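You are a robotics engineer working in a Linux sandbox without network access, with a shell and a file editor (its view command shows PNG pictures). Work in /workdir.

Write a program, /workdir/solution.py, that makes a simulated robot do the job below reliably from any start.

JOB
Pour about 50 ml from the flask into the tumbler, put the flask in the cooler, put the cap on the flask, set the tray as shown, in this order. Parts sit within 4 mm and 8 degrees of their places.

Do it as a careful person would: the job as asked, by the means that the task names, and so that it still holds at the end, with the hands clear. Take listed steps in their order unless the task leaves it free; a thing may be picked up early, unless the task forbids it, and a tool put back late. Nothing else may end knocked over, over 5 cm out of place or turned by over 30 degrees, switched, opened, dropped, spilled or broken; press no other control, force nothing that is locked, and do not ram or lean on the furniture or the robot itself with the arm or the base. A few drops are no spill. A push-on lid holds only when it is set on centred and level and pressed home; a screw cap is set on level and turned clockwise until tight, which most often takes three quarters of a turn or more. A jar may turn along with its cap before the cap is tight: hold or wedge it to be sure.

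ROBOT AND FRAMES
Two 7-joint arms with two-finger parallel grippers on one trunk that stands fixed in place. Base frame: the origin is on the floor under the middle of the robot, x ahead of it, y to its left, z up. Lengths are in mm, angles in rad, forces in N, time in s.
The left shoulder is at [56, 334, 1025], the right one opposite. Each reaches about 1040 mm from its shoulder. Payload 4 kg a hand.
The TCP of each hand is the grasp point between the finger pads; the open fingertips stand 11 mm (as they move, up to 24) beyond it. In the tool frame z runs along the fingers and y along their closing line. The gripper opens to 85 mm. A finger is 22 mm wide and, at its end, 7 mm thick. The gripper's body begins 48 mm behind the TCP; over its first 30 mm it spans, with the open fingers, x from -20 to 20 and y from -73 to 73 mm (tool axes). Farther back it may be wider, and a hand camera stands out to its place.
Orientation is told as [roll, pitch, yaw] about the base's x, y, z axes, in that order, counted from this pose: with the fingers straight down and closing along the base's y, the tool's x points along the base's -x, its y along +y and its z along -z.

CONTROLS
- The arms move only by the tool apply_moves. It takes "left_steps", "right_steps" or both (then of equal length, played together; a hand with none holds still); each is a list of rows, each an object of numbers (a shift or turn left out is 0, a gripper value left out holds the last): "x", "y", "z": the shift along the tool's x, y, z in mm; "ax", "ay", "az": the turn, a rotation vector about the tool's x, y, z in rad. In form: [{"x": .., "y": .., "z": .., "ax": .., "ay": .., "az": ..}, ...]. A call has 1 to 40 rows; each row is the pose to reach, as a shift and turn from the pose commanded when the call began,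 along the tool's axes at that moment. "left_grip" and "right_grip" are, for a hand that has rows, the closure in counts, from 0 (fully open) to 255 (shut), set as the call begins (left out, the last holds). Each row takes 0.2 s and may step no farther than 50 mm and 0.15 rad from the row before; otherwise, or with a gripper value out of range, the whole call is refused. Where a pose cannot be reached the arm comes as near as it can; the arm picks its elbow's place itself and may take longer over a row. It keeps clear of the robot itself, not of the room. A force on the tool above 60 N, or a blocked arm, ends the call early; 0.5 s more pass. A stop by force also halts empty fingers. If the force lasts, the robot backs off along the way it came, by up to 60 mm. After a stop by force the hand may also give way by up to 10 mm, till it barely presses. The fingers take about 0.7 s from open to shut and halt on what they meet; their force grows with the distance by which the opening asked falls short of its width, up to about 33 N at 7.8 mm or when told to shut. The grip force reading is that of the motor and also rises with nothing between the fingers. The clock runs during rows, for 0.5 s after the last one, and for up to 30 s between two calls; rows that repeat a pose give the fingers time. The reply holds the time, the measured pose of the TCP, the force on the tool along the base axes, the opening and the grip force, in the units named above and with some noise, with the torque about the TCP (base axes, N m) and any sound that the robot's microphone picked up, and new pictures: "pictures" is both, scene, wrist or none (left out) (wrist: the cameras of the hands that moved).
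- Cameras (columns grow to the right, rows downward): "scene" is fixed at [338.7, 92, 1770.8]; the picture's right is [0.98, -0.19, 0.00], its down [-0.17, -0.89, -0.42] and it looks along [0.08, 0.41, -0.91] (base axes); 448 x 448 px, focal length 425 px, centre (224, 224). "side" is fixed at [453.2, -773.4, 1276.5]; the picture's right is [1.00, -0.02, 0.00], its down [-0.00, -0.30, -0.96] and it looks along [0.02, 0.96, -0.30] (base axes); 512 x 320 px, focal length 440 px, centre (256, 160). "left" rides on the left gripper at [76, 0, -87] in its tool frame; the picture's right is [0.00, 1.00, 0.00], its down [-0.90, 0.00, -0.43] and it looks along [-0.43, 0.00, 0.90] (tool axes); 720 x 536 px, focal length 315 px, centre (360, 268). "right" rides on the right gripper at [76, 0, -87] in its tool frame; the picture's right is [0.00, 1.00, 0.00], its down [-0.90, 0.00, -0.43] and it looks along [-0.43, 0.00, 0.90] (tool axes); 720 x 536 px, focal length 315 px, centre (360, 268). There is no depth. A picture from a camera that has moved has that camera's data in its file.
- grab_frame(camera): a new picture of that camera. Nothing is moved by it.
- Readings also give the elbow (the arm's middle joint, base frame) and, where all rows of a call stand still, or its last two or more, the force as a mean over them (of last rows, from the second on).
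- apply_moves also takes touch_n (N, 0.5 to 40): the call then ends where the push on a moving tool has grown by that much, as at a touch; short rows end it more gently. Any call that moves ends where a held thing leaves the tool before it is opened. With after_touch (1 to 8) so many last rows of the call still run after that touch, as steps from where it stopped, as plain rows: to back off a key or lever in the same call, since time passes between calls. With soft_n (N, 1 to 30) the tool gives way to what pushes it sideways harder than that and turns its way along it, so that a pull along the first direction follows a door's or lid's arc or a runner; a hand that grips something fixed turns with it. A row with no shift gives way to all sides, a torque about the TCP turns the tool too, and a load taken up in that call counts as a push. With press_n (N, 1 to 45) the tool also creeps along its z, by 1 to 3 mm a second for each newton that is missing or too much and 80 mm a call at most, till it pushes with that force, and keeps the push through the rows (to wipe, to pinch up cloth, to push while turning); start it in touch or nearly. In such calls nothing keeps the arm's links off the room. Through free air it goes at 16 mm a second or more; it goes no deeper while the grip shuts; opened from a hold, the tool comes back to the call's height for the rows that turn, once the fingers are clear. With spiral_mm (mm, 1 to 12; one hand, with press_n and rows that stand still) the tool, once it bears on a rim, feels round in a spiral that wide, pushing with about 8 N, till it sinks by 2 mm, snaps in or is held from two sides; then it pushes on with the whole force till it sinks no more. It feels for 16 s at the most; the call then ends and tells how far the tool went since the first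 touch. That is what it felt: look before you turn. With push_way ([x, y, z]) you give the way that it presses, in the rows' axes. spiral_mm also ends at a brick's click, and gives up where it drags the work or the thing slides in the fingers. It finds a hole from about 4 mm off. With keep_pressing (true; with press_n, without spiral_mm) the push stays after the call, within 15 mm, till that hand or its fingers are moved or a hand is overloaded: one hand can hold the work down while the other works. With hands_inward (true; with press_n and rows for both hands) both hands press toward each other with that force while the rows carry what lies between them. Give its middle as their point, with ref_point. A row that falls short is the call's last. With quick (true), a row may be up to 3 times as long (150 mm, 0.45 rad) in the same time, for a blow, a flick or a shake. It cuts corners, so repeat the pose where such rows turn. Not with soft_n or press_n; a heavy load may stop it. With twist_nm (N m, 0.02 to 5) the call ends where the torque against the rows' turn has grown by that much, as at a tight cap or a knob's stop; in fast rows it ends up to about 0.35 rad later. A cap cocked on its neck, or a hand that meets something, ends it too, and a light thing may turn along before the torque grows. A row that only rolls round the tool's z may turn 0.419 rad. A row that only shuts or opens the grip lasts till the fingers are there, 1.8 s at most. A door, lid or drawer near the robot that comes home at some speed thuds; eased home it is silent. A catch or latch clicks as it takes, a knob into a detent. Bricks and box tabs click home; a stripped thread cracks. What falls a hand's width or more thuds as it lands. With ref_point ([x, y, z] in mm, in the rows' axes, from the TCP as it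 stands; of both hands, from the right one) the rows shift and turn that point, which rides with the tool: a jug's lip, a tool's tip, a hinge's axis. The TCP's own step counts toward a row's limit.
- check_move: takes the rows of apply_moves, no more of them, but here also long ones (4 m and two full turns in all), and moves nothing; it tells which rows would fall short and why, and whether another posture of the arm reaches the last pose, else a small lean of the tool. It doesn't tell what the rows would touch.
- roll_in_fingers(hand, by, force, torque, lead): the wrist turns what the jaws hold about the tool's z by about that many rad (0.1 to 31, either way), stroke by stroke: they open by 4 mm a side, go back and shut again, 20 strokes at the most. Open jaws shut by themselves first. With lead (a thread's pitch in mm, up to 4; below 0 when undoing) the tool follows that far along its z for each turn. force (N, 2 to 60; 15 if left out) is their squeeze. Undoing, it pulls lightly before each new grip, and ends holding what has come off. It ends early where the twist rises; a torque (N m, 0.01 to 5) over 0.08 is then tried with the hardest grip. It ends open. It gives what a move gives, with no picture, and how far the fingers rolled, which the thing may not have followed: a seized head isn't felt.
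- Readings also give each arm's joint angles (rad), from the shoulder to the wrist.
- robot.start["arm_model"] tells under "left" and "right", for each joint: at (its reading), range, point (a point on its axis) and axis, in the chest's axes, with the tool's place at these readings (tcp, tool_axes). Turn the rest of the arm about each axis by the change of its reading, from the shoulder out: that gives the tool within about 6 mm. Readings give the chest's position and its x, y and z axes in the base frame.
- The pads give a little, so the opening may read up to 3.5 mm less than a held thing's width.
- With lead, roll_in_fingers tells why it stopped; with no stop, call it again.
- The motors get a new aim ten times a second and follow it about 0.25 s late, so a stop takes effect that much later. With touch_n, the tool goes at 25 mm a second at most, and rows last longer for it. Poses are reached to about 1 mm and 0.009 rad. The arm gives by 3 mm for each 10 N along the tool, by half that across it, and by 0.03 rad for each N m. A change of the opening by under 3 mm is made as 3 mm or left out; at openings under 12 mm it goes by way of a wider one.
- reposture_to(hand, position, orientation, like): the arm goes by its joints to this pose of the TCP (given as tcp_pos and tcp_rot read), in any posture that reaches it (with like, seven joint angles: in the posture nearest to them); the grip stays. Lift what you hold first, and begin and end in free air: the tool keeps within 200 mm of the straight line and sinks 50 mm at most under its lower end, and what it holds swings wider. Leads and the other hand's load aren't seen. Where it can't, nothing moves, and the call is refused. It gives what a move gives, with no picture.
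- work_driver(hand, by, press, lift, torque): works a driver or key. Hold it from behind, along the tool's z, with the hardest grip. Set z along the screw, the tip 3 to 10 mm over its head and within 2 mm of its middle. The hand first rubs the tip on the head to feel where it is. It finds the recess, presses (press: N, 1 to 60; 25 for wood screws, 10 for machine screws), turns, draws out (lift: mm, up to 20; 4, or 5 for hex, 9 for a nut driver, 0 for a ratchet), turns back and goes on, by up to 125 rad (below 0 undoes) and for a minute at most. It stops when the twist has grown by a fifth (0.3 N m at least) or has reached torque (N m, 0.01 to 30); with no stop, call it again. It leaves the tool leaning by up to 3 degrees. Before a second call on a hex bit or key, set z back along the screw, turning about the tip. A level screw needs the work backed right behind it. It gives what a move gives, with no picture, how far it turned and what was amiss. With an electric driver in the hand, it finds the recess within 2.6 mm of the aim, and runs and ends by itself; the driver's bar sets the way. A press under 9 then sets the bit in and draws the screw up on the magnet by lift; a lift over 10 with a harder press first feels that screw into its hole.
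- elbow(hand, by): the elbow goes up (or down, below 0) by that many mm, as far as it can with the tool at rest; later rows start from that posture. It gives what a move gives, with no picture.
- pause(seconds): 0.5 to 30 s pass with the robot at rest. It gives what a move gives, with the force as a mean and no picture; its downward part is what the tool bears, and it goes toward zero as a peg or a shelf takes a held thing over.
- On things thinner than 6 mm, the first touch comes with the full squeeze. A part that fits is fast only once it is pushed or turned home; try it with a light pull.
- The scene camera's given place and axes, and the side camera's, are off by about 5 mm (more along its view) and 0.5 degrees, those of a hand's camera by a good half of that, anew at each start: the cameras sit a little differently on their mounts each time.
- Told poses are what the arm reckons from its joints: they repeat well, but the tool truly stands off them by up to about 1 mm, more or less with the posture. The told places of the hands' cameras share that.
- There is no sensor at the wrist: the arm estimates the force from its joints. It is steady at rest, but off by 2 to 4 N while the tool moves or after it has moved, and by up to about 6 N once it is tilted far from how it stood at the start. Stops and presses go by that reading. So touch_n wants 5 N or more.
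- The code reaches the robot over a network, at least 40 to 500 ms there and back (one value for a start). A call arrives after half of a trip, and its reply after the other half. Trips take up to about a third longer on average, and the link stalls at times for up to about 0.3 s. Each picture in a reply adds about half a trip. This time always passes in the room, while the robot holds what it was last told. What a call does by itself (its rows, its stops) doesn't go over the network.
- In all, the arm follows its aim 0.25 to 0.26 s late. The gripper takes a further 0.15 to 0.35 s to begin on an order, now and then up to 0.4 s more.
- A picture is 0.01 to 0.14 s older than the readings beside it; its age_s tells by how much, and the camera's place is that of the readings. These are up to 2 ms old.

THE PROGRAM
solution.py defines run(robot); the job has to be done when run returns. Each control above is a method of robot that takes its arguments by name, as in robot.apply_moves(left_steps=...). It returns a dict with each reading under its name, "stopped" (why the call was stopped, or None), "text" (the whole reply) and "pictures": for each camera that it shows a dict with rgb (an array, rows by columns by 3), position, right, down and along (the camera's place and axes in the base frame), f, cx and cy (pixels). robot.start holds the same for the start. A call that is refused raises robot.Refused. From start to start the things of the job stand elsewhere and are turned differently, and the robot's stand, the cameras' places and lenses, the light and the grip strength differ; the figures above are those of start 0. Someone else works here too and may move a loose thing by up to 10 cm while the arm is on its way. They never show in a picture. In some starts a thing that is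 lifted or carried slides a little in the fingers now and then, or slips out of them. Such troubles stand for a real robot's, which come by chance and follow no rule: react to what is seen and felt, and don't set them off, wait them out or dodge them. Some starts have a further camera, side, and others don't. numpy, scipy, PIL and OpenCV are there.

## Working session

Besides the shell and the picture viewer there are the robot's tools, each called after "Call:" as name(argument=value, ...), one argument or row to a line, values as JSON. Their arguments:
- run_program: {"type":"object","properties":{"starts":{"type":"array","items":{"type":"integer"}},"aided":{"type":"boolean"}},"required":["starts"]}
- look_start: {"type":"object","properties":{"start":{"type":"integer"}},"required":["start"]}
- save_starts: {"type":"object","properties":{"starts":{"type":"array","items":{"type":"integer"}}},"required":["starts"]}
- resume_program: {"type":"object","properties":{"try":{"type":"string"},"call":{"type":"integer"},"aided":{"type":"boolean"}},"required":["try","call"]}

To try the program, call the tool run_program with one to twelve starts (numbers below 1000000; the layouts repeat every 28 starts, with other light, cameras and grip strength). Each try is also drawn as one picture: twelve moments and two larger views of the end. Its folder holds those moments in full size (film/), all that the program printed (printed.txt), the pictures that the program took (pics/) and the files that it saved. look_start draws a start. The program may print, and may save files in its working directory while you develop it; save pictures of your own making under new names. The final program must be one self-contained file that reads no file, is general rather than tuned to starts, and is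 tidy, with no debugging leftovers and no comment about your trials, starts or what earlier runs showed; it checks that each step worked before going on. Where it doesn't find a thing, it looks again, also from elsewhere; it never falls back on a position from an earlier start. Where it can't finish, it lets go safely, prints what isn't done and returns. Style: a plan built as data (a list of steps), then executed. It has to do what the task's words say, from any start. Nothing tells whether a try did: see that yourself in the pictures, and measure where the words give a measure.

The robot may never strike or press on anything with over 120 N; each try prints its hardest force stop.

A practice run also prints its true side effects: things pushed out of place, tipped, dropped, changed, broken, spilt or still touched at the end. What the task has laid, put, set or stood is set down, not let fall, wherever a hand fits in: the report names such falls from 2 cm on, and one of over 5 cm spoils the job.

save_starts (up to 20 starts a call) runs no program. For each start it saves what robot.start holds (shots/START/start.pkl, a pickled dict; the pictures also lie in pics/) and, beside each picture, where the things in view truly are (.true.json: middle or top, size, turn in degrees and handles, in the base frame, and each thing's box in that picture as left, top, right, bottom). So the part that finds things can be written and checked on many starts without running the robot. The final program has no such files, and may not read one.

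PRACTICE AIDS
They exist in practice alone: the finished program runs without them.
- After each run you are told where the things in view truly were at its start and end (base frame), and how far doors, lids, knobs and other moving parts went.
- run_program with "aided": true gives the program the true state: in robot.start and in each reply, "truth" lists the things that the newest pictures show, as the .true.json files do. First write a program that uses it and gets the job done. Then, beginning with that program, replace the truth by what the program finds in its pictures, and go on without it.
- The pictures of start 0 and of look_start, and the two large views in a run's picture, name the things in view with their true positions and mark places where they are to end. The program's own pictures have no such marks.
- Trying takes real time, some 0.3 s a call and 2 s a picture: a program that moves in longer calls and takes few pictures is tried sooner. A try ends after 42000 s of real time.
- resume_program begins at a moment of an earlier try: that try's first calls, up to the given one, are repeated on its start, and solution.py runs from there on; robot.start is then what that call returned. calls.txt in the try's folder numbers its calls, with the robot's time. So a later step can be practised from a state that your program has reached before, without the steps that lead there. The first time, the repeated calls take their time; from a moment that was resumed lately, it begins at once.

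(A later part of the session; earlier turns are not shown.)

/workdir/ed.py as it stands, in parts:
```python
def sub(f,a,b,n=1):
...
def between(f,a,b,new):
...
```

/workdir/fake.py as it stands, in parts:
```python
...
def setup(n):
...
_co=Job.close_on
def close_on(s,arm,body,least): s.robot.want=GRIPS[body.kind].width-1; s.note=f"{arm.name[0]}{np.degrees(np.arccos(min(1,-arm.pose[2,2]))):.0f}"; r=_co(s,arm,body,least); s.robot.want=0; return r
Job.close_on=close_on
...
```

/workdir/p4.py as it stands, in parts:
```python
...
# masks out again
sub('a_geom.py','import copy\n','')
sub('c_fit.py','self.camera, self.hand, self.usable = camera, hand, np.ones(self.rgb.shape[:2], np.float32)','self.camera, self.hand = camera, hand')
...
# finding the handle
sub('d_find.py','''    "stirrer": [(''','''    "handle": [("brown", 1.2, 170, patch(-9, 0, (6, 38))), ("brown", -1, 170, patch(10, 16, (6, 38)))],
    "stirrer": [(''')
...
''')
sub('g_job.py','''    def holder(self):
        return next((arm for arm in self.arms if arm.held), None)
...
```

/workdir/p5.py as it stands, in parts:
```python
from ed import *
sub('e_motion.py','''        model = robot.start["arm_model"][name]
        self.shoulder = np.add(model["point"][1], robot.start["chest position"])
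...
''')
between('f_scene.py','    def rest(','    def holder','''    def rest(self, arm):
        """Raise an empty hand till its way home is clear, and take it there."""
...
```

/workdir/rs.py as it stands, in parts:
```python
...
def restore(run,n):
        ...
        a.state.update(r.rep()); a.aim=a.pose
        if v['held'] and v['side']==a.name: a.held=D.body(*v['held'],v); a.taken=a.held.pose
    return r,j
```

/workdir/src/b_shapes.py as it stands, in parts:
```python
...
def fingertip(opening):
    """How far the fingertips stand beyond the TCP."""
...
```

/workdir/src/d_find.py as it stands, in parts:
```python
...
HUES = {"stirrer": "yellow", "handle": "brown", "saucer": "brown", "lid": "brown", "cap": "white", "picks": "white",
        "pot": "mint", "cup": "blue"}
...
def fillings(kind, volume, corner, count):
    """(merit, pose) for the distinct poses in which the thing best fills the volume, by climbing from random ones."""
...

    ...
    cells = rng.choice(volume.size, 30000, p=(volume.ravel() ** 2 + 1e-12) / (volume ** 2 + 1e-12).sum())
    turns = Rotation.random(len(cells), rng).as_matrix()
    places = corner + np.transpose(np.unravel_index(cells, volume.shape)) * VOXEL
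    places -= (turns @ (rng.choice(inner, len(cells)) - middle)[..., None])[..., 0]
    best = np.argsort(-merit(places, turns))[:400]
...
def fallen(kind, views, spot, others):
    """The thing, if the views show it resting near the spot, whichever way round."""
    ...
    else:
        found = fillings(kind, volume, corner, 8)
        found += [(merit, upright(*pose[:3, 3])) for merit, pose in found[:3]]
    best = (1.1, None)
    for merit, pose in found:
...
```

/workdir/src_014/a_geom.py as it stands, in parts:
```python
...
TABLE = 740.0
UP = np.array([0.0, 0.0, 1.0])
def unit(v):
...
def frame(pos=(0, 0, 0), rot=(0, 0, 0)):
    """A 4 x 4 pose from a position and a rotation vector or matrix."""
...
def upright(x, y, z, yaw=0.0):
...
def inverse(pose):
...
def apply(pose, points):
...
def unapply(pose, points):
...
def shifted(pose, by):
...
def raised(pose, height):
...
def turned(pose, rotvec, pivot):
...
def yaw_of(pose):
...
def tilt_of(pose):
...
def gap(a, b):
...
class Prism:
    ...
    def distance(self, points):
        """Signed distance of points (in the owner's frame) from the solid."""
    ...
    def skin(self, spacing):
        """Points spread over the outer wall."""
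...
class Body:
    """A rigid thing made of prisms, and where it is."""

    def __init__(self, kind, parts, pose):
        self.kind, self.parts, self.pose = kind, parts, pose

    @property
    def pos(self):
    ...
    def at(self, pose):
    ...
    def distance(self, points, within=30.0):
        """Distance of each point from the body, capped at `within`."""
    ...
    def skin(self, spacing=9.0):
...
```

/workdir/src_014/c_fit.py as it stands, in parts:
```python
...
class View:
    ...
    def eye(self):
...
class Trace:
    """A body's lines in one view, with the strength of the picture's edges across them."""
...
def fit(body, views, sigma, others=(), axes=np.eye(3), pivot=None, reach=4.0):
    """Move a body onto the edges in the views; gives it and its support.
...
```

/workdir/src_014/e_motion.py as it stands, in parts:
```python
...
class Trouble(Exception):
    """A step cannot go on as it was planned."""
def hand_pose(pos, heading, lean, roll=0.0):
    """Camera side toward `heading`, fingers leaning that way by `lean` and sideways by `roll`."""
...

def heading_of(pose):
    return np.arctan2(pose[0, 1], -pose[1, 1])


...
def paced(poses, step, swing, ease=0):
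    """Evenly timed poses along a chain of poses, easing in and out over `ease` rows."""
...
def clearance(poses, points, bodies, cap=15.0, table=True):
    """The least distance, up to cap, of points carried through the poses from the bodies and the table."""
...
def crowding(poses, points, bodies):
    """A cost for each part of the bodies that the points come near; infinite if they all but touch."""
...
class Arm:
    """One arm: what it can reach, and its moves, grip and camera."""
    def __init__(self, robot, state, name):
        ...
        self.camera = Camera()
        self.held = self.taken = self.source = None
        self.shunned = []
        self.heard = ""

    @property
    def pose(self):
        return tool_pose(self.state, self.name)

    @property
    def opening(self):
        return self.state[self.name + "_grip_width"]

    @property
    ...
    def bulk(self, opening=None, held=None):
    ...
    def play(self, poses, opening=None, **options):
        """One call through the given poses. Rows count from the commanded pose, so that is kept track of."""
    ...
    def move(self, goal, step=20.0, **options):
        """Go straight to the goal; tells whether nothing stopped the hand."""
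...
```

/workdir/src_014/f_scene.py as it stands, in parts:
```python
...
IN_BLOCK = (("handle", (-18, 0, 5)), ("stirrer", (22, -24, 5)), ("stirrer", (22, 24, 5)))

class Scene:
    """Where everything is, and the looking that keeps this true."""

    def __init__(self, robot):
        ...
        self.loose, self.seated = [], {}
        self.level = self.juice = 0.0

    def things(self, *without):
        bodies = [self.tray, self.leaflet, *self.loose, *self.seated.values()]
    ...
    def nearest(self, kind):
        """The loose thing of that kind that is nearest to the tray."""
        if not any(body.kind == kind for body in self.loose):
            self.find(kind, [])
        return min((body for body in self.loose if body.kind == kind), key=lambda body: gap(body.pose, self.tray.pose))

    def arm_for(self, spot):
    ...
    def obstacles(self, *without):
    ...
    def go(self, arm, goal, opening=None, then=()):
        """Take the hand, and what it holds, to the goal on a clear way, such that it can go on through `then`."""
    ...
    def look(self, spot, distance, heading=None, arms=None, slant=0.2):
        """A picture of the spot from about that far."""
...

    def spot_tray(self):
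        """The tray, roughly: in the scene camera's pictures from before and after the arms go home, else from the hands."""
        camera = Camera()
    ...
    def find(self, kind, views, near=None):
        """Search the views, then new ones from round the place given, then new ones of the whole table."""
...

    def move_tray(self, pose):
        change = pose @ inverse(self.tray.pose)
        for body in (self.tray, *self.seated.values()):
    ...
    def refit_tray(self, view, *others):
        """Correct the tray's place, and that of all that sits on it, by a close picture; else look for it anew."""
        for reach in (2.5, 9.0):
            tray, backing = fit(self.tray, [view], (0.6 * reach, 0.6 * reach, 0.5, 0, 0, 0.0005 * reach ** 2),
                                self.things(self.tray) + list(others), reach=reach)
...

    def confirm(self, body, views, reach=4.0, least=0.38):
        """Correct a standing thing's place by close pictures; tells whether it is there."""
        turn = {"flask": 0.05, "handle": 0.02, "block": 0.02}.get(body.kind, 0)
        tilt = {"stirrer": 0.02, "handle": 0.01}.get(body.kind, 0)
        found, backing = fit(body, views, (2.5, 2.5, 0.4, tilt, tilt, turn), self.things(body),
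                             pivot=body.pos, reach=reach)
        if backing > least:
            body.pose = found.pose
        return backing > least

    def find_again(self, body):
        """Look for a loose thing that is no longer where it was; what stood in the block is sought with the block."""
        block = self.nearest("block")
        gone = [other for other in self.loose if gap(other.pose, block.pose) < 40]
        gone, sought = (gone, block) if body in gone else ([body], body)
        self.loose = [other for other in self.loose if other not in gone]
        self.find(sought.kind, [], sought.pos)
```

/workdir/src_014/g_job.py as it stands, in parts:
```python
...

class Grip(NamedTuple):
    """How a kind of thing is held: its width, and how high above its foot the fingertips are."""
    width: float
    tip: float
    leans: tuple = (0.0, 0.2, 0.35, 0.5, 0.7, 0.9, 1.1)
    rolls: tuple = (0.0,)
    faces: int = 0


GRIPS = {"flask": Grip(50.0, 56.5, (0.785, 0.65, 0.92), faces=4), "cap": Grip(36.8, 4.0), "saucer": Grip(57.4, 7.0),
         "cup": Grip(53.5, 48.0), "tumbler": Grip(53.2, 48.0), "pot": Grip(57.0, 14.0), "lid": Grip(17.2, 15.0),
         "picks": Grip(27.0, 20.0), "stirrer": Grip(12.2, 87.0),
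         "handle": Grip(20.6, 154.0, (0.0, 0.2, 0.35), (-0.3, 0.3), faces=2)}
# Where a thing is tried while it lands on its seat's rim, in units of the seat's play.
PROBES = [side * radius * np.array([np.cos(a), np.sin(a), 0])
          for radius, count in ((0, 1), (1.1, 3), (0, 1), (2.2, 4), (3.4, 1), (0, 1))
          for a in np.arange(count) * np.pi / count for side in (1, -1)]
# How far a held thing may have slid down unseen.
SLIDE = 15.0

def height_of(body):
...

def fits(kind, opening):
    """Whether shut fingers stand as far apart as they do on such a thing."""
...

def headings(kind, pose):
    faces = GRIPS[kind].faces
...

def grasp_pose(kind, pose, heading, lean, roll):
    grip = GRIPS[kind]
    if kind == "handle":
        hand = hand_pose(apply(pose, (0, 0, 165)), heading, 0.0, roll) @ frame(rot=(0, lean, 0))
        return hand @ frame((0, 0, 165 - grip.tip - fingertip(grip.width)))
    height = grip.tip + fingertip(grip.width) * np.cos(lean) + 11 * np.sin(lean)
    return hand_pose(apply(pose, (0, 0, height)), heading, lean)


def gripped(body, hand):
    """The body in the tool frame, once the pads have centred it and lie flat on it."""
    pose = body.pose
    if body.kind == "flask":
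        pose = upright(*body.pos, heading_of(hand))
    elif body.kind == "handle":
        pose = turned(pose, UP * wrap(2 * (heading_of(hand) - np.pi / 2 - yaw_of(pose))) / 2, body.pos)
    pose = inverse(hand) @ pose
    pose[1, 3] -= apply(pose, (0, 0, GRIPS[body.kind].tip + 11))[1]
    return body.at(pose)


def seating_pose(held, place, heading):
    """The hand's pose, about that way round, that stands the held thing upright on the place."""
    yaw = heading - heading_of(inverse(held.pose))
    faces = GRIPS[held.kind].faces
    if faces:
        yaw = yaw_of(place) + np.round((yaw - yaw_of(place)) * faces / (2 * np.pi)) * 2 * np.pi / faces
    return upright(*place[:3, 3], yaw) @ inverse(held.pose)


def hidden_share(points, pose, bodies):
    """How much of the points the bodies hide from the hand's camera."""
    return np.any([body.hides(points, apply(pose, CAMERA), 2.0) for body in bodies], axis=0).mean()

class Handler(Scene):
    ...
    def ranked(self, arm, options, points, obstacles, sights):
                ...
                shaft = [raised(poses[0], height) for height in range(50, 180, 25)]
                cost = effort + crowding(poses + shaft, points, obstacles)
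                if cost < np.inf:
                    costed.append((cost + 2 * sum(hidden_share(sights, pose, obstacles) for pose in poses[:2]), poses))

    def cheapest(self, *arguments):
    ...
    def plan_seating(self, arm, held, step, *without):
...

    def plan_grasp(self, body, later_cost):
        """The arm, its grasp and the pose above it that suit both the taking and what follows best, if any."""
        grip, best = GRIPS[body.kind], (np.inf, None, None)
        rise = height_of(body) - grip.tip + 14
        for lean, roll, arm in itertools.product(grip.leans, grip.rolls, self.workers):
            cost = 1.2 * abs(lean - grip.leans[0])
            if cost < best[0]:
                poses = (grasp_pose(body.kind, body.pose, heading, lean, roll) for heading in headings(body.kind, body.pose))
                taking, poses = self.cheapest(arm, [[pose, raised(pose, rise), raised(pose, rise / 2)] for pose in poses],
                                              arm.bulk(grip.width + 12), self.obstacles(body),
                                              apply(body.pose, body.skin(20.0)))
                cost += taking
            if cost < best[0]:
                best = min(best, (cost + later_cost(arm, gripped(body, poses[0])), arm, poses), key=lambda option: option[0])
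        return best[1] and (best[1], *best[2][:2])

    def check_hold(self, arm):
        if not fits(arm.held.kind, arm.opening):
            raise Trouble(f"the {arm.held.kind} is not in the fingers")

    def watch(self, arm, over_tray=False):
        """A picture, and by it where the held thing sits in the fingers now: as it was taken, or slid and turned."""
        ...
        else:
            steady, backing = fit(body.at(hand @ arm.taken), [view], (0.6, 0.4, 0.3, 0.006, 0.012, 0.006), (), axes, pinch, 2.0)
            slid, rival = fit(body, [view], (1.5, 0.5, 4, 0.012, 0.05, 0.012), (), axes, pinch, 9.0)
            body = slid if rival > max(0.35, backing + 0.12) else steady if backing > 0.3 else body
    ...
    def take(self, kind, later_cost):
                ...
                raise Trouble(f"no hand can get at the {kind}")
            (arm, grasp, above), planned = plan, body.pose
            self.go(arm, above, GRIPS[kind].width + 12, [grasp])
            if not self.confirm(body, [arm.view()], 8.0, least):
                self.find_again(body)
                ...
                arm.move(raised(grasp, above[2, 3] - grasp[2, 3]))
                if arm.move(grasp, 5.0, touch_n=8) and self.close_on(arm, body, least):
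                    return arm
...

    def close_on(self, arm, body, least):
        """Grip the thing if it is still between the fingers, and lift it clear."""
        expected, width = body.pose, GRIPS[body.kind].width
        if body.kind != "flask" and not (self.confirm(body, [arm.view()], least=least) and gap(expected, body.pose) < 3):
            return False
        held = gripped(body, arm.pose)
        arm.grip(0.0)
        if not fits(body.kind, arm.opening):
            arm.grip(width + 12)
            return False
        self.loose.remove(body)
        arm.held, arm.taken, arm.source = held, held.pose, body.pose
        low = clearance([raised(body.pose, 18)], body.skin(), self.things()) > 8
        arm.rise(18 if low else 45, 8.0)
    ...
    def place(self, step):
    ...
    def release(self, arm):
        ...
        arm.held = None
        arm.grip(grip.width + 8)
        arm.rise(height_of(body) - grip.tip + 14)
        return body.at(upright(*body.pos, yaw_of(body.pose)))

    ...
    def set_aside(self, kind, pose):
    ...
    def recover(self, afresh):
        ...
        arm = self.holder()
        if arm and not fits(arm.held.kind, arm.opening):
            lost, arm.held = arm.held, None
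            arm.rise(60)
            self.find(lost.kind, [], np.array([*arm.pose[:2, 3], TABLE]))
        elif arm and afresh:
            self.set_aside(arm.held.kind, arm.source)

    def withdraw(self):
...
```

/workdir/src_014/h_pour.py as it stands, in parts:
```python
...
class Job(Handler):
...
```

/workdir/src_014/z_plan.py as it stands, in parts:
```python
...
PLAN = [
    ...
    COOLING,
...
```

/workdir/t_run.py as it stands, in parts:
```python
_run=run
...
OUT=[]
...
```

```bash
cd /workdir && python3 - <<'E'
from ed import *
sub('d_find.py','''    turns = Rotation.random(len(cells), rng).as_matrix()
''','''    turns = Rotation.random(len(cells), rng).as_matrix()
    turns[::3] = np.eye(3)
''')
sub('d_find.py','''        found += [(merit, upright(*pose[:3, 3])) for merit, pose in found[:3]]
''','')
sub('d_find.py','fillings(kind, volume, corner, 8)','fillings(kind, volume, corner, 12)')

sub('e_motion.py','''def heading_of(pose):
    return np.arctan2(pose[0, 1], -pose[1, 1])
''','''def heading_of(pose):
    return np.arctan2(pose[1, 0] + pose[0, 1], pose[0, 0] - pose[1, 1])
''')
sub('e_motion.py','''        self.held = self.taken = self.source = None
''','''        self.held = self.taken = self.span = self.doubt = None
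''')

# --- scene
sub('f_scene.py','''class Scene:
''','''def stands(body):
    """Whether a loose thing is upright on the table or in the block."""
    return tilt_of(body.pose) < 0.07 and body.pos[2] < TABLE + (7 if body.kind in dict(IN_BLOCK) else 2.5)


class Scene:
''')
sub('f_scene.py','''        if not any(body.kind == kind for body in self.loose):
            self.find(kind, [])
''','''        if not any(body.kind == kind for body in self.loose):
            self.find_fallen(kind, self.tray.pos)
''')
sub('f_scene.py','''    def move_tray(self, pose):
''','''    def find_fallen(self, kind, near):
        """Look for a thing that may lie any way round: about that place, and then all over the table."""
        if kind not in HUES:
            return self.find(kind, [], np.array([*near[:2], TABLE]))
        spots = [apply(self.table.pose, (x, y, 0)) for x in (-345, -115, 115, 345) for y in (-110, 80)]
        for spot in [np.array([*near[:2], TABLE]), *sorted(spots, key=lambda spot: np.linalg.norm(spot - near))]:
            body = fallen(kind, self.look_round(spot, 330), spot, self.things())
            if body:
                spot = apply(body.pose, body.skin().mean(0))
                body = fallen(kind, self.look_round(spot, 240), spot, self.things()) or body
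                if stands(body) and kind not in dict(IN_BLOCK):
                    body.pose = upright(*body.pos[:2], TABLE)
                print('fallen', kind, apply(body.pose, (0, 0, height_of(body) / 2)), 'tilt %.0f' % np.degrees(tilt_of(body.pose)))
                self.loose.append(body)
                return body
        raise Trouble(f"the {kind} is not to be seen")

    def move_tray(self, pose):
''')
sub('f_scene.py','''    def spot_tray(self):
''','''    def look_round(self, spot, distance):
        """Pictures of the spot from three sides."""
        arm = self.arm_for(spot)
        own = np.arctan2(*(spot - arm.shoulder)[1::-1])
        return [self.look(spot, distance, own + turn, [arm], slant) for turn, slant in ((1.5, 0.6), (0, 0.0), (-1.5, 0.6))]

    def spot_tray(self):
''')
between('f_scene.py','    def confirm(',None,'''    def confirm(self, body, views, reach=4.0, least=0.38):
        """Correct a resting thing's place by close pictures; tells whether it is there."""
        turn = {"flask": 0.05, "handle": 0.02, "block": 0.02}.get(body.kind, 0)
        tilt = {"stirrer": 0.02, "handle": 0.01}.get(body.kind, 0)
        sigma, pivot = (2.5, 2.5, 0.4, tilt, tilt, turn), body.pos
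        if tilt_of(body.pose) > 0.1:
            sigma, pivot = (1.0, 1.0, 0.4, 0.003, 0.003, 0.015), apply(body.pose, body.skin().mean(0))
        found, backing = fit(body, views, sigma, self.things(body), pivot=pivot, reach=reach)
        if backing > least:
            body.pose = found.pose
        return backing > least

    def find_again(self, body):
        """Look for a loose thing that is no longer where it was; what stood in the block is sought with the block."""
        block = self.nearest("block")
        gone = [other for other in self.loose if gap(other.pose, block.pose) < 40 and stands(other)]
        gone, sought = (gone, block) if body in gone else ([body], body)
        self.loose = [other for other in self.loose if other not in gone]
        if stands(sought):
            self.find(sought.kind, [], sought.pos)
        else:
            self.find_fallen(sought.kind, apply(body.pose, body.skin().mean(0)))
''')
sub('f_scene.py','''        self.level = self.juice = 0.0
''','''        self.level = self.juice = 0.0
        self.source = None
''')

# --- handling
between('g_job.py','class Grip(','# Where a thing is tried','''class Grip(NamedTuple):
    """How a kind of thing is held: its width, and how high above its foot the fingertips are.

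    One that lies on its side is held by one of its pinches, each a height and a width.
    """
    width: float
    tip: float
    pinches: tuple = ()
    leans: tuple = (0.0, 0.2, 0.35, 0.5, 0.7, 0.9, 1.1)
    rolls: tuple = (0.0,)
    faces: int = 0


GRIPS = {"flask": Grip(50.0, 56.5, (), (0.785, 0.65, 0.92), faces=4), "cap": Grip(36.8, 4.0, ((11, 36.8),)),
         "saucer": Grip(57.4, 7.0, ((12, 57.4),)), "cup": Grip(53.5, 48.0), "tumbler": Grip(53.2, 48.0),
         "pot": Grip(57.0, 14.0, ((26, 57.0),)), "lid": Grip(17.2, 15.0, ((25, 17.2), (10, 57.2))),
         "picks": Grip(27.0, 20.0, ((30, 27.0),)), "stirrer": Grip(12.2, 87.0, ((97, 12.2), (72, 6.5), (55, 6.5))),
         "handle": Grip(20.6, 154.0, ((165, 20.6),), (0.0, 0.2, 0.35), (-0.3, 0.3), 2)}
''')
between('g_job.py','def fits(','def headings','')
between('g_job.py','def grasp_pose(','def seating_pose','''def grasp_pose(kind, pose, heading, lean, roll):
    grip, base = GRIPS[kind], pose @ upright(0, 0, 0, -yaw_of(pose))
    if kind == "handle":
        hand = base @ hand_pose((0, 0, 165), heading, 0.0, roll) @ frame(rot=(0, lean, 0))
        return hand @ frame((0, 0, 165 - grip.tip - fingertip(grip.width)))
    height = grip.tip + fingertip(grip.width) * np.cos(lean) + 11 * np.sin(lean)
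    return base @ hand_pose((0, 0, height), heading, lean)


def grasps(body):
    """Yield (cost, width, poses of the hand) for the ways to hold a thing: from its top, or across it as it lies."""
    grip, tilt = GRIPS[body.kind], tilt_of(body.pose)
    for lean, roll in itertools.product(grip.leans, grip.rolls) if tilt < 1.0 else ():
        yield (1.2 * abs(lean - grip.leans[0]), grip.width,
               [grasp_pose(body.kind, body.pose, heading, lean, roll) for heading in headings(body.kind, body.pose)])
    axis = body.pose[:3, 1 if body.kind == "handle" else 2]
    for (height, width), inset, lean, roll, side in itertools.product(
            grip.pinches if tilt > 0.3 else (), (9, 6, 3.5, 2.2), np.arange(-5, 6) * 0.17, (0, 0.2, -0.2), (1, -1)):
        hand = hand_pose(apply(body.pose, (0, 0, height)), np.arctan2(*(side * axis)[1::-1]), lean)
        hand = turned(hand, axis * roll, hand[:3, 3]) @ frame((np.sign(lean) * (11 - inset), 0, inset - fingertip(width)))
        yield (9 - inset) / 6 + abs(roll) + abs(width - grip.width) / 10, width, [hand]


def gripped(body, hand):
    """The body in the tool frame, once the pads have centred it and lie flat on it."""
    pose = inverse(hand) @ (upright(*body.pos, heading_of(hand)) if body.kind == "flask" else body.pose)
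    pinch = apply(pose, (0, 0, GRIPS[body.kind].tip + 11))
    if body.kind == "handle":
        pose = turned(pose, np.cross(pose[:3, 1], unit(pose[:3, 1] * (1, 0, 1))), pinch)
    return body.at(shifted(pose, (0, -pinch[1], 0)))


''')
sub('g_job.py','''                cost = effort + crowding(poses + shaft, points, obstacles)
                if cost < np.inf:
''','''                cost = effort + crowding(poses + shaft, points, obstacles) if clearance(poses, points, ()) > 0.5 else np.inf
                if cost < np.inf:
''')
between('g_job.py','    def plan_grasp(','    def watch(','''    def plan_grasp(self, body, later_cost):
        """The arm, the width, the grasp and the pose above it that suit both the taking and what follows best, if any."""
        rise, best = height_of(body) - GRIPS[body.kind].tip + 14, (np.inf, None)
        for (cost, width, poses), arm in itertools.product(sorted(grasps(body), key=lambda way: way[0]), self.workers):
            if cost < best[0]:
                taking, poses = self.cheapest(arm, [[pose, raised(pose, rise), raised(pose, rise / 2)] for pose in poses],
                                              arm.bulk(width + 12), self.obstacles(body), apply(body.pose, body.skin(20.0)))
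                cost += taking
            if cost < best[0]:
                best = min(best, (cost + later_cost(arm, gripped(body, poses[0])), (arm, width, *poses[:2])),
                           key=lambda option: option[0])
        return best[1]

    def check_hold(self, arm):
        if not arm.holds:
            raise Trouble(f"the {arm.held.kind} is not in the fingers")

''')
sub('e_motion.py','''    @property
    def joints(self):
''','''    @property
    def holds(self):
        """Whether the fingers stand as far apart as they do on the thing that they are to hold."""
        return abs(self.opening - self.span + 1.5) < min(4, self.span / 2)

    @property
    def joints(self):
''')
sub('g_job.py','''            steady, backing = fit(body.at(hand @ arm.taken), [view], (0.6, 0.4, 0.3, 0.006, 0.012, 0.006), (), axes, pinch, 2.0)
''','''            sigma = arm.doubt * np.array([0.6, 0.4, 0.3, 0.006, 0.012, 0.006])
            steady, backing = fit(body.at(hand @ arm.taken), [view], sigma, (), axes, pinch, 2.0 * arm.doubt)
''')
sub('g_job.py','''            (arm, grasp, above), planned = plan, body.pose
            self.go(arm, above, GRIPS[kind].width + 12, [grasp])
''','''            (arm, arm.span, grasp, above), planned = plan, body.pose
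            self.go(arm, above, arm.span + 12, [grasp])
''')
sub('g_job.py','''        expected, width = body.pose, GRIPS[body.kind].width
''','''        expected = body.pose
''')
sub('g_job.py','''        if not fits(body.kind, arm.opening):
            arm.grip(width + 12)
            return False
        self.loose.remove(body)
        arm.held, arm.taken, arm.source = held, held.pose, body.pose
''','''        if not arm.holds:
            arm.grip(arm.span + 12)
            return False
        self.loose.remove(body)
        arm.held, arm.taken, arm.doubt = held, held.pose, 1.0 if stands(body) else 2.5
        self.source = body.pose if stands(body) else self.source
''')
sub('g_job.py','''        arm.grip(grip.width + 8)
        arm.rise(height_of(body) - grip.tip + 14)
''','''        arm.grip(arm.span + 8)
        away = UP if abs(arm.aim[2, 1]) < 0.5 else -arm.aim[:3, 2]
        arm.move(shifted(arm.aim, away * (height_of(body) - grip.tip + 14)))
''')
sub('g_job.py','''        if arm and not fits(arm.held.kind, arm.opening):
            lost, arm.held = arm.held, None
            arm.rise(60)
            self.find(lost.kind, [], np.array([*arm.pose[:2, 3], TABLE]))
        elif arm and afresh:
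            self.set_aside(arm.held.kind, arm.source)
''','''        if arm and not arm.holds:
            lost, arm.held = arm.held, None
            arm.rise(60)
            self.find_fallen(lost.kind, arm.pose[:3, 3])
        elif arm and afresh:
            self.set_aside(arm.held.kind, self.source)
''')
E
grep -n "fits(" src/*.py; grep -n "GRIPS\[" src/*.py | cut -c1-170
```

```text
src/g_job.py:50:    faces = GRIPS[kind].faces
src/g_job.py:55:    grip, base = GRIPS[kind], pose @ upright(0, 0, 0, -yaw_of(pose))
src/g_job.py:65:    grip, tilt = GRIPS[body.kind], tilt_of(body.pose)
src/g_job.py:80:    pinch = apply(pose, (0, 0, GRIPS[body.kind].tip + 11))
src/g_job.py:89:    faces = GRIPS[held.kind].faces
src/g_job.py:125:                             arm.bulk(GRIPS[held.kind].width + 8), self.obstacles(*without),
src/g_job.py:130:        rise, best = height_of(body) - GRIPS[body.kind].tip + 14, (np.inf, None)
src/g_job.py:153:        pinch = apply(body.pose, (0, 0, min(GRIPS[body.kind].tip + 15, (GRIPS[body.kind].tip + height_of(body)) / 2)))
src/g_job.py:247:        body, grip = arm.held.at(arm.pose @ arm.held.pose), GRIPS[arm.held.kind]
src/h_pour.py:82:            held = gripped(flask, grasp_pose("flask", flask.pose, 0.0, GRIPS["flask"].leans[0], 0.0))
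```

```bash
cd /workdir && python3 - <<'E'
from ed import *
sub('a_geom.py','''    """A rigid thing made of prisms, and where it is."""

    def __init__(self, kind, parts, pose):
        self.kind, self.parts, self.pose = kind, parts, pose
''','''    """A rigid thing made of prisms, where it is, and, if it is held, its width between the fingers."""

    def __init__(self, kind, parts, pose, span=0.0):
        self.kind, self.parts, self.pose, self.span = kind, parts, pose, span
''')
between('e_motion.py','    @property\n    def holds','    @property\n    def joints','')
sub('e_motion.py','self.held = self.taken = self.span = self.doubt = None','self.held = self.taken = self.doubt = None')
sub('g_job.py','def headings(','''def fits(held, opening):
    """Whether shut fingers stand as far apart as they do on that thing."""
    return abs(opening - held.span + 1.5) < min(4, held.span / 2)


def headings(''')
sub('g_job.py','def gripped(body, hand):','def gripped(body, hand, width):')
sub('g_job.py','return body.at(shifted(pose, (0, -pinch[1], 0)))','return Body(body.kind, body.parts, shifted(pose, (0, -pinch[1], 0)), width)')
sub('g_job.py','arm.bulk(GRIPS[held.kind].width + 8)','arm.bulk(held.span + 8)')
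sub('g_job.py','gripped(body, poses[0]))','gripped(body, poses[0], width))')
sub('g_job.py','''        if not arm.holds:
            raise''','''        if not fits(arm.held, arm.opening):
            raise''')
sub('g_job.py','''            (arm, arm.span, grasp, above), planned = plan, body.pose
            self.go(arm, above, arm.span + 12, [grasp])
''','''            (arm, width, grasp, above), planned = plan, body.pose
            self.go(arm, above, width + 12, [grasp])
''')
sub('g_job.py','self.close_on(arm, body, least):','self.close_on(arm, body, width, least):')
sub('g_job.py','def close_on(self, arm, body, least):','def close_on(self, arm, body, width, least):')
sub('g_job.py','held = gripped(body, arm.pose)','held = gripped(body, arm.pose, width)')
sub('g_job.py','''        if not arm.holds:
            arm.grip(arm.span + 12)
''','''        if not fits(held, arm.opening):
            arm.grip(width + 12)
''')
sub('g_job.py','''        body, grip = arm.held.at(arm.pose @ arm.held.pose), GRIPS[arm.held.kind]
        arm.held = None
        arm.grip(arm.span + 8)
''','''        held, arm.held = arm.held, None
        body = held.at(arm.pose @ held.pose)
        arm.grip(held.span + 8)
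''')
sub('g_job.py','away * (height_of(body) - grip.tip + 14)','away * headroom(body)')
sub('g_job.py','rise, best = height_of(body) - GRIPS[body.kind].tip + 14, (np.inf, None)','rise, best = headroom(body), (np.inf, None)')
sub('g_job.py','def fits(','''def headroom(body):
    """How far the hand has to back off from its grasp to be clear of the thing."""
    return height_of(body) - GRIPS[body.kind].tip + 14


def fits(''')
sub('g_job.py','if arm and not arm.holds:','if arm and not fits(arm.held, arm.opening):')
sub('h_pour.py','''            held = gripped(flask, grasp_pose("flask", flask.pose, 0.0, GRIPS["flask"].leans[0], 0.0))
''','''            _, width, poses = next(grasps(flask))
            held = gripped(flask, poses[0], width)
''')
sub('f_scene.py','''        for reach in (2.5, 9.0):
''','''        if len(Trace(view, self.tray, self.things(self.tray) + list(others), 1)) < 40:
            return None
        for reach in (2.5, 9.0):
''')
sub('./fake.py','def close_on(s,arm,body,least): s.robot.want=GRIPS[body.kind].width-1;','def close_on(s,arm,body,width,least): s.robot.want=width-1;')
sub('./fake.py','_co(s,arm,body,least)','_co(s,arm,body,width,least)')
sub('./rs.py',"a.taken=a.held.pose","a.taken=a.held.pose; a.held.span=GRIPS[a.held.kind].width; a.doubt=1")
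E
cat > t_drop.py <<'E'

DROP=('cap','saucer','lid','picks','stirrer','handle')
_follow=Arm.follow; DROPPED=set(); STEP=[None]; RNG=[None]
def follow(self,legs,step=45.,swing=.13,ease=1,**o):
    if self.held and self.held.kind in DROP and traceback.extract_stack()[-2].name=='travel' and STEP[0] not in DROPPED:
        DROPPED.add(STEP[0])
        RNG[0]=RNG[0] or np.random.default_rng(int(abs(self.aim[0,3])*1000))
        poses=[self.aim]
        for leg in legs: poses+=paced([poses[-1],*leg],step,swing,ease)+leg[-1:]
        poses=poses[1:]; k=min(int(RNG[0].integers(1,max(2,len(poses)-5))),30)
        self.play(poses[:k]); self.play(poses[k:k+3],self.opening+9); r=self.play([self.aim]*2,0.)
        return dict(r,stopped='drop %d'%len(LOG))
    return _follow(self,legs,step,swing,ease,**o)
Arm.follow=follow
_co2=carry_out
def carry_out(job,step):
    STEP[0]=step.name
    try: _co2(job,step)
    except Exception as e:
        print('FAILED',step.name,repr(e),len(LOG))
        if not isinstance(e,Trouble): traceback.print_exc(limit=-3)
        job.withdraw()
E
cat > ff.py <<'E'
"""planner dry run for fallen things"""
from fake import *
import fake
rng=np.random.default_rng(int(sys.argv[1])); n=int(sys.argv[1])
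r,j=setup(n); fake.LINES=LINES=[]
for s in PLAN[1:]:
    b=j.nearest(s.kind); tag=''
    if s.kind in('stirrer','handle','picks','cap'):
        for k in range(999):
            rad={'stirrer':6.1,'handle':10.3,'picks':13.5,'cap':18.4}[s.kind]; h={'stirrer':97,'handle':165,'picks':20,'cap':8}[s.kind]
            t=rng.uniform(); p=b.pos*t+j.place(s)[:3,3]*(1-t)+rng.normal(0,30,3)
            P=upright(p[0],p[1],TABLE+rad,rng.uniform(0,6.28))@frame(rot=(0,np.pi/2-(.03 if h>50 else 0),0))@frame((0,0,-h))
            if clearance([P],b.skin(),j.things(b),table=False)>1: break
        b.pose=P; j.loose=[o for o in j.loose if o.kind!=s.kind or o is b or s.name=='near stirrer' or setattr(fake,'SPARE',o)]
        t0=time.time()
        try: carry_out(j,s); print(n,s.name,j.note,'cost %.1f'%j.cost,'%.0fs'%(time.time()-t0),LINES[:2]); LINES.clear()
        except Trouble as e: print(n,s.name,'FAIL',e,'%.0fs'%(time.time()-t0)); j.loose=[o for o in j.loose if o is not b]; j.seated[s.name]=b.at(j.place(s)); [setattr(a,'held',None) for a in j.arms]
        if s.name=='far stirrer': j.loose.append(fake.SPARE)
    else:
        j.loose.remove(b); j.seated[s.name]=b.at(j.place(s))
E
(python3 ff.py 3; python3 ff.py 9) > tmp/o1 2>&1 & (python3 ff.py 0; python3 ff.py 7) > tmp/o2 2>&1; wait; cat tmp/o1 tmp/o2 | cut -c1-250
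```

```text
3 cap on the flask r19 cost 0.3 6s []
3 toothpick pot r39 cost 1.0 9s []
3 far stirrer l19 cost 0.1 3s []
3 near stirrer l10 cost 0.5 3s []
3 handle FAIL no hand can get at the handle 3s
9 cap on the flask FAIL no hand can get at the cap 6s
9 toothpick pot r39 cost 1.1 7s ['cap on the flask: no hand can get at the cap; trying again', 'cap on the flask: no hand can get at the cap; trying again']
9 far stirrer r10 cost 1.8 3s []
9 near stirrer r10 cost 1.4 4s []
9 handle FAIL no hand can get at the handle 2s
0 cap on the flask l49 cost 0.3 4s []
0 toothpick pot FAIL no hand can get at the picks 1s
0 far stirrer l29 cost 0.3 4s ['toothpick pot: no hand can get at the picks; trying again', 'toothpick pot: no hand can get at the picks; trying again']
0 near stirrer l0 cost 0.2 3s []
0 handle l10 cost 0.0 3s []
7 cap on the flask l31 cost 0.4 16s []
7 toothpick pot r49 cost 1.0 5s []
7 far stirrer l19 cost 0.0 4s []
7 near stirrer r49 cost 0.3 3s []
7 handle l10 cost 0.1 3s []
```

```bash
cd /workdir && cat > fh.py <<'E'
from fake import *
for n in map(int,sys.argv[1:]):
    r,j=setup(n)
    for s in PLAN[1:-1]:
        b=j.nearest(s.kind); j.loose.remove(b); j.seated[s.name]=b.at(j.place(s))
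    b=j.nearest('handle'); s=PLAN[-1]
    b.pose=j.tray.pose@upright(-250,-120,10.3,0)@frame(rot=(0,np.pi/2,0))@frame((0,0,-165))
    out={}
    for cost,w,P in grasps(b):
        if cost>.25: continue
        held=gripped(b,P[0],w)
        for arm in j.workers:
            for h in headings('handle',j.place(s)):
                p=seating_pose(held,j.place(s),h); Q=[raised(p,23),p,raised(p,53)]
                st=max(map(arm.strain,Q)); hit=tuple(o.kind for o in j.obstacles(b) if crowding(Q,arm.bulk(w+8),[o])==np.inf)
                side='+x' if unapply(j.tray.pose,p[:3,3]-100*p[:3,2])[0]>0 else '-x'
                out.setdefault((arm.name,side,'strain' if st==np.inf else '',hit),[]).append(st)
    print(n,j.tray.pos.round(),{k:(len(v),round(min(v),1)) for k,v in out.items()})
E
python3 fh.py 3 9 0 7 1 5
```

```text
3 [647. -86. 740.] {('left', '-x', 'strain', ('leaflet',)): (2, inf), ('left', '+x', 'strain', ()): (38, inf), ('right', '-x', 'strain', ('leaflet',)): (2, inf), ('right', '+x', '', ()): (27, 0), ('left', '+x', 'strain', ('leaflet', 'flask', 'cap', 'neighbours')): (6, inf), ('left', '-x', '', ()): (31, 0), ('right', '+x', 'strain', ('leaflet', 'flask', 'cap', 'neighbours')): (6, inf), ('right', '-x', 'strain', ()): (33, inf), ('left', '-x', 'strain', ()): (13, inf), ('left', '-x', 'strain', ('leaflet', 'stirrer')): (2, inf), ('right', '-x', 'strain', ('leaflet', 'stirrer')): (2, inf), ('left', '-x', '', ('stirrer',)): (12, np.float64(0.1)), ('right', '-x', 'strain', ('stirrer',)): (13, inf), ('left', '+x', 'strain', ('leaflet', 'flask', 'cap')): (10, inf), ('right', '+x', 'strain', ('leaflet', 'flask', 'cap')): (10, inf), ('left', '-x', 'strain', ('stirrer',)): (6, inf), ('right', '+x', 'strain', ()): (11, inf), ('left', '+x', 'strain', ('flask', 'cap')):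 (10, inf), ('right', '+x', 'strain', ('flask', 'cap')): (10, inf), ('right', '-x', '', ()): (11, 0), ('right', '-x', '', ('stirrer',)): (5, np.float64(0.3)), ('left', '+x', 'strain', ('cap',)): (2, inf), ('right', '+x', '', ('cap',)): (2, np.float64(1.0))}
9 [ 523. -427.  740.] {('right', '-x', 'strain', ('leaflet', 'neighbours')): (4, inf), ('right', '+x', 'strain', ()): (29, inf), ('right', '+x', 'strain', ('leaflet', 'flask', 'cap', 'neighbours')): (6, inf), ('right', '-x', '', ()): (10, np.float64(0.3)), ('right', '-x', 'strain', ('leaflet', 'stirrer', 'neighbours')): (2, inf), ('right', '-x', 'strain', ('stirrer',)): (11, inf), ('right', '-x', 'strain', ('leaflet',)): (4, inf), ('right', '+x', '', ('flask', 'cap')): (18, np.float64(0.2)), ('right', '-x', 'strain', ('leaflet', 'stirrer')): (4, inf), ('right', '+x', 'strain', ('leaflet', 'flask', 'cap')): (2, inf), ('right', '-x', '', ('stirrer',)): (3, np.float64(0.8)), ('right', '-x', 'strain', ()): (28, inf), ('right', '+x', '', ()): (9, 0), ('right', '+x', '', ('cap',)): (1, np.float64(0.3)), ('right', '+x', 'strain', ('cap',)): (1, inf)}
0 [483. 486. 740.] {('left', '-x', 'strain', ('leaflet', 'neighbours')): (4, inf), ('left', '+x', '', ()): (23, np.float64(0.0)), ('left', '+x', 'strain', ('leaflet', 'flask', 'cap', 'neighbours')): (6, inf), ('left', '-x', 'strain', ()): (15, inf), ('left', '-x', 'strain', ('leaflet', 'stirrer', 'neighbours')): (2, inf), ('left', '+x', 'strain', ()): (15, inf), ('left', '-x', 'strain', ('stirrer',)): (7, inf), ('left', '-x', 'strain', ('leaflet',)): (4, inf), ('left', '+x', 'strain', ('leaflet', 'flask', 'cap')): (6, inf), ('left', '-x', 'strain', ('leaflet', 'stirrer')): (4, inf), ('left', '-x', '', ()): (23, 0), ('left', '+x', 'strain', ('flask', 'cap')): (14, inf), ('left',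 '-x', '', ('stirrer',)): (7, np.float64(0.5)), ('left', '+x', 'strain', ('cap',)): (2, inf)}
7 [661. -35. 740.] {('left', '-x', 'strain', ('leaflet',)): (4, inf), ('left', '+x', 'strain', ()): (34, inf), ('right', '-x', 'strain', ('leaflet',)): (4, inf), ('right', '+x', '', ()): (30, 0), ('left', '+x', 'strain', ('leaflet', 'flask', 'cap')): (14, inf), ('left', '-x', '', ()): (24, 0), ('right', '+x', 'strain', ('leaflet', 'flask', 'cap')): (14, inf), ('right', '-x', 'strain', ()): (37, inf), ('left', '+x', '', ()): (4, np.float64(0.5)), ('left', '-x', 'strain', ('leaflet', 'stirrer')): (3, inf), ('right', '-x', 'strain', ('leaflet', 'stirrer')): (3, inf), ('left', '-x', '', ('stirrer',)): (11, np.float64(0.2)), ('right', '-x', 'strain', ('stirrer',)): (15, inf), ('left', '-x', 'strain', ()): (18, inf), ('right', '-x', '', ()): (5, np.float64(0.0)), ('left', '+x', 'strain', ('flask', 'cap')): (12, inf), ('right', '+x', 'strain', ('flask', 'cap')): (11, inf), ('left', '-x', 'strain', ('stirrer',)): (6, inf), ('right', '+x', 'strain', ()): (8, inf), ('left', '+x', 'strain', ('cap',)): (2, inf), ('right', '+x', '', ('cap',)): (1, np.float64(0.5)), ('right', '+x', '', ('flask', 'cap')): (1, np.float64(0.7)), ('right', '+x', 'strain', ('cap',)): (1, inf), ('right', '-x', '', ('stirrer',)): (2, np.float64(0.5))}
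1 [ 458. -474.  740.] {('right', '-x', 'strain', ('leaflet',)): (6, inf), ('right', '+x', 'strain', ()): (24, inf), ('right', '+x', 'strain', ('leaflet', 'flask', 'cap')): (8, inf), ('right', '-x', '', ()): (14, np.float64(0.1)), ('right', '-x', 'strain', ('leaflet', 'stirrer')): (4, inf), ('right', '-x', 'strain', ('stirrer',)): (11, inf), ('right', '+x', 'strain', ('flask', 'cap')): (4, inf), ('right', '-x', 'strain', ()): (26, inf), ('right', '+x', '', ('flask', 'cap')): (14, np.float64(0.3)), ('right', '-x', '', ('stirrer',)): (5, np.float64(0.6)), ('right', '+x', '', ('cap',)): (2, np.float64(0.4)), ('right', '+x', '', ()): (14, 0)}
5 [570. -95. 740.] {('left', '-x', 'strain', ('leaflet',)): (4, inf), ('left', '+x', '', ()): (5, np.float64(0.8)), ('right', '-x', 'strain', ('leaflet',)): (4, inf), ('right', '+x', 'strain', ()): (17, inf), ('left', '+x', 'strain', ('leaflet', 'flask', 'cap')): (12, inf), ('left', '-x', '', ()): (30, 0), ('right', '+x', 'strain', ('leaflet', 'flask', 'cap')): (12, inf), ('right', '-x', 'strain', ()): (29, inf), ('right', '-x', '', ()): (13, np.float64(0.0)), ('left', '-x', 'strain', ('leaflet', 'stirrer')): (4, inf), ('left', '+x', 'strain', ()): (33, inf), ('right', '-x', 'strain', ('leaflet', 'stirrer')): (4, inf), ('left', '-x', '', ('stirrer',)): (14, np.float64(0.3)), ('right', '-x', 'strain', ('stirrer',)): (14, inf), ('left', '-x', 'strain', ()): (12, inf), ('right', '+x', '', ()): (21, 0), ('left', '+x', 'strain', ('flask', 'cap')): (14, inf), ('right', '+x', 'strain', ('flask', 'cap')): (6, inf), ('right', '+x', '', ('flask', 'cap')): (8, np.float64(0.6)), ('left', '+x', 'strain', ('cap',)): (2, inf), ('right', '+x', '', ('cap',)): (2, np.float64(0.5)), ('left', '-x', 'strain', ('stirrer',)): (2, inf), ('right', '-x', '', ('stirrer',)):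 (2, np.float64(0.5))}
```

```bash
cd /workdir && cat > fh.py <<'E'
from fake import *
for n in map(int,sys.argv[1:]):
    r,j=setup(n); rng=np.random.default_rng(n)
    for s in PLAN[1:-1]:
        b=j.nearest(s.kind); j.loose.remove(b); j.seated[s.name]=b.at(j.place(s))
    b=j.nearest('handle'); s=PLAN[-1]; b0=b.pos.copy(); o=[]
    for trial in range(10):
        for k in range(999):
            t=rng.uniform(); p=b0*t+j.place(s)[:3,3]*(1-t)+rng.normal(0,50,3)
            P=upright(p[0],p[1],TABLE+10.3,rng.uniform(0,6.28))@frame(rot=(0,np.pi/2-.03,0))@frame((0,0,-165))
            if clearance([P],b.skin(),j.things(b),table=False)>1: break
        b.pose=P
        a=j.plan_grasp(b,lambda arm,held:0); c=a and j.plan_grasp(b,lambda arm,held:j.plan_seating(arm,held,s,b)[0])
        near=min((o.distance(apply(P,(0,0,165))[None],99.)[0],o.kind) for o in j.things(b))
        o.append('ok' if c else ('seat' if a else 'pick')+'(%.0f %s)'%near)
    print(n,*o)
E
python3 fh.py 3 9 > tmp/o1 & python3 fh.py 1 5 > tmp/o2; wait; cat tmp/o1 tmp/o2
```

```text
3 ok ok ok ok ok ok ok ok ok ok
9 ok ok ok ok pick(16 block) ok ok ok ok seat(52 block)
1 ok ok pick(26 block) ok ok ok ok ok ok ok
5 ok ok pick(24 block) ok ok ok ok ok ok ok
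```

```bash
cd /workdir && (python3 fake.py 2 9 24 > tmp/o1 2>&1 &  python3 fake.py 3 20 12 > tmp/o2 2>&1; wait; cat tmp/o1 tmp/o2 | cut -c1-250); cat src/*.py t_dbg.py t_run.py t_drop.py > solution.py; python3 -c "import solution"
```

```text
2 48s 1480rows l45:1.1 l45:0.5 l0:0.3 l0:1.2 l0:1.3 l0:0.0 l0:0.0 l0:0.3 l11:0.0 l11:1.2 l29:0.2 l20:0.4 l17:0.3 
9 31s 1382rows r37:1.4 r37:0.2 r0:0.3 r0:1.1 r0:1.1 r52:0.1 r0:0.0 r0:0.2 r0:0.0 r11:0.8 r20:0.1 r20:0.1 r17:0.0 
24 57s 1522rows r45:1.0 r45:0.7 r0:0.3 r0:1.1 r0:1.1 r29:0.1 r0:0.0 r0:0.2 r0:0.0 r20:0.7 r29:0.1 r29:0.1 r17:0.0 
3 33s 1356rows r53:0.8 r53:0.1 r11:0.3 l11:0.9 l0:1.1 l40:0.1 r0:0.0 r0:0.2 r20:0.0 r11:0.8 l20:0.0 l0:0.9 l21:0.3 
20 52s 1460rows r53:0.8 r53:0.0 r11:0.7 l11:1.0 l0:1.1 l20:0.0 r0:0.0 r0:0.2 r20:0.0 r11:0.8 r40:0.1 r29:0.1 l21:0.2 
12 47s 1491rows r53:0.9 r53:0.1 r11:0.6 l11:1.0 l20:1.1 l20:0.0 r11:0.0 r0:0.2 r0:0.0 r11:0.8 l20:0.0 l0:0.6 l21:0.8 
```

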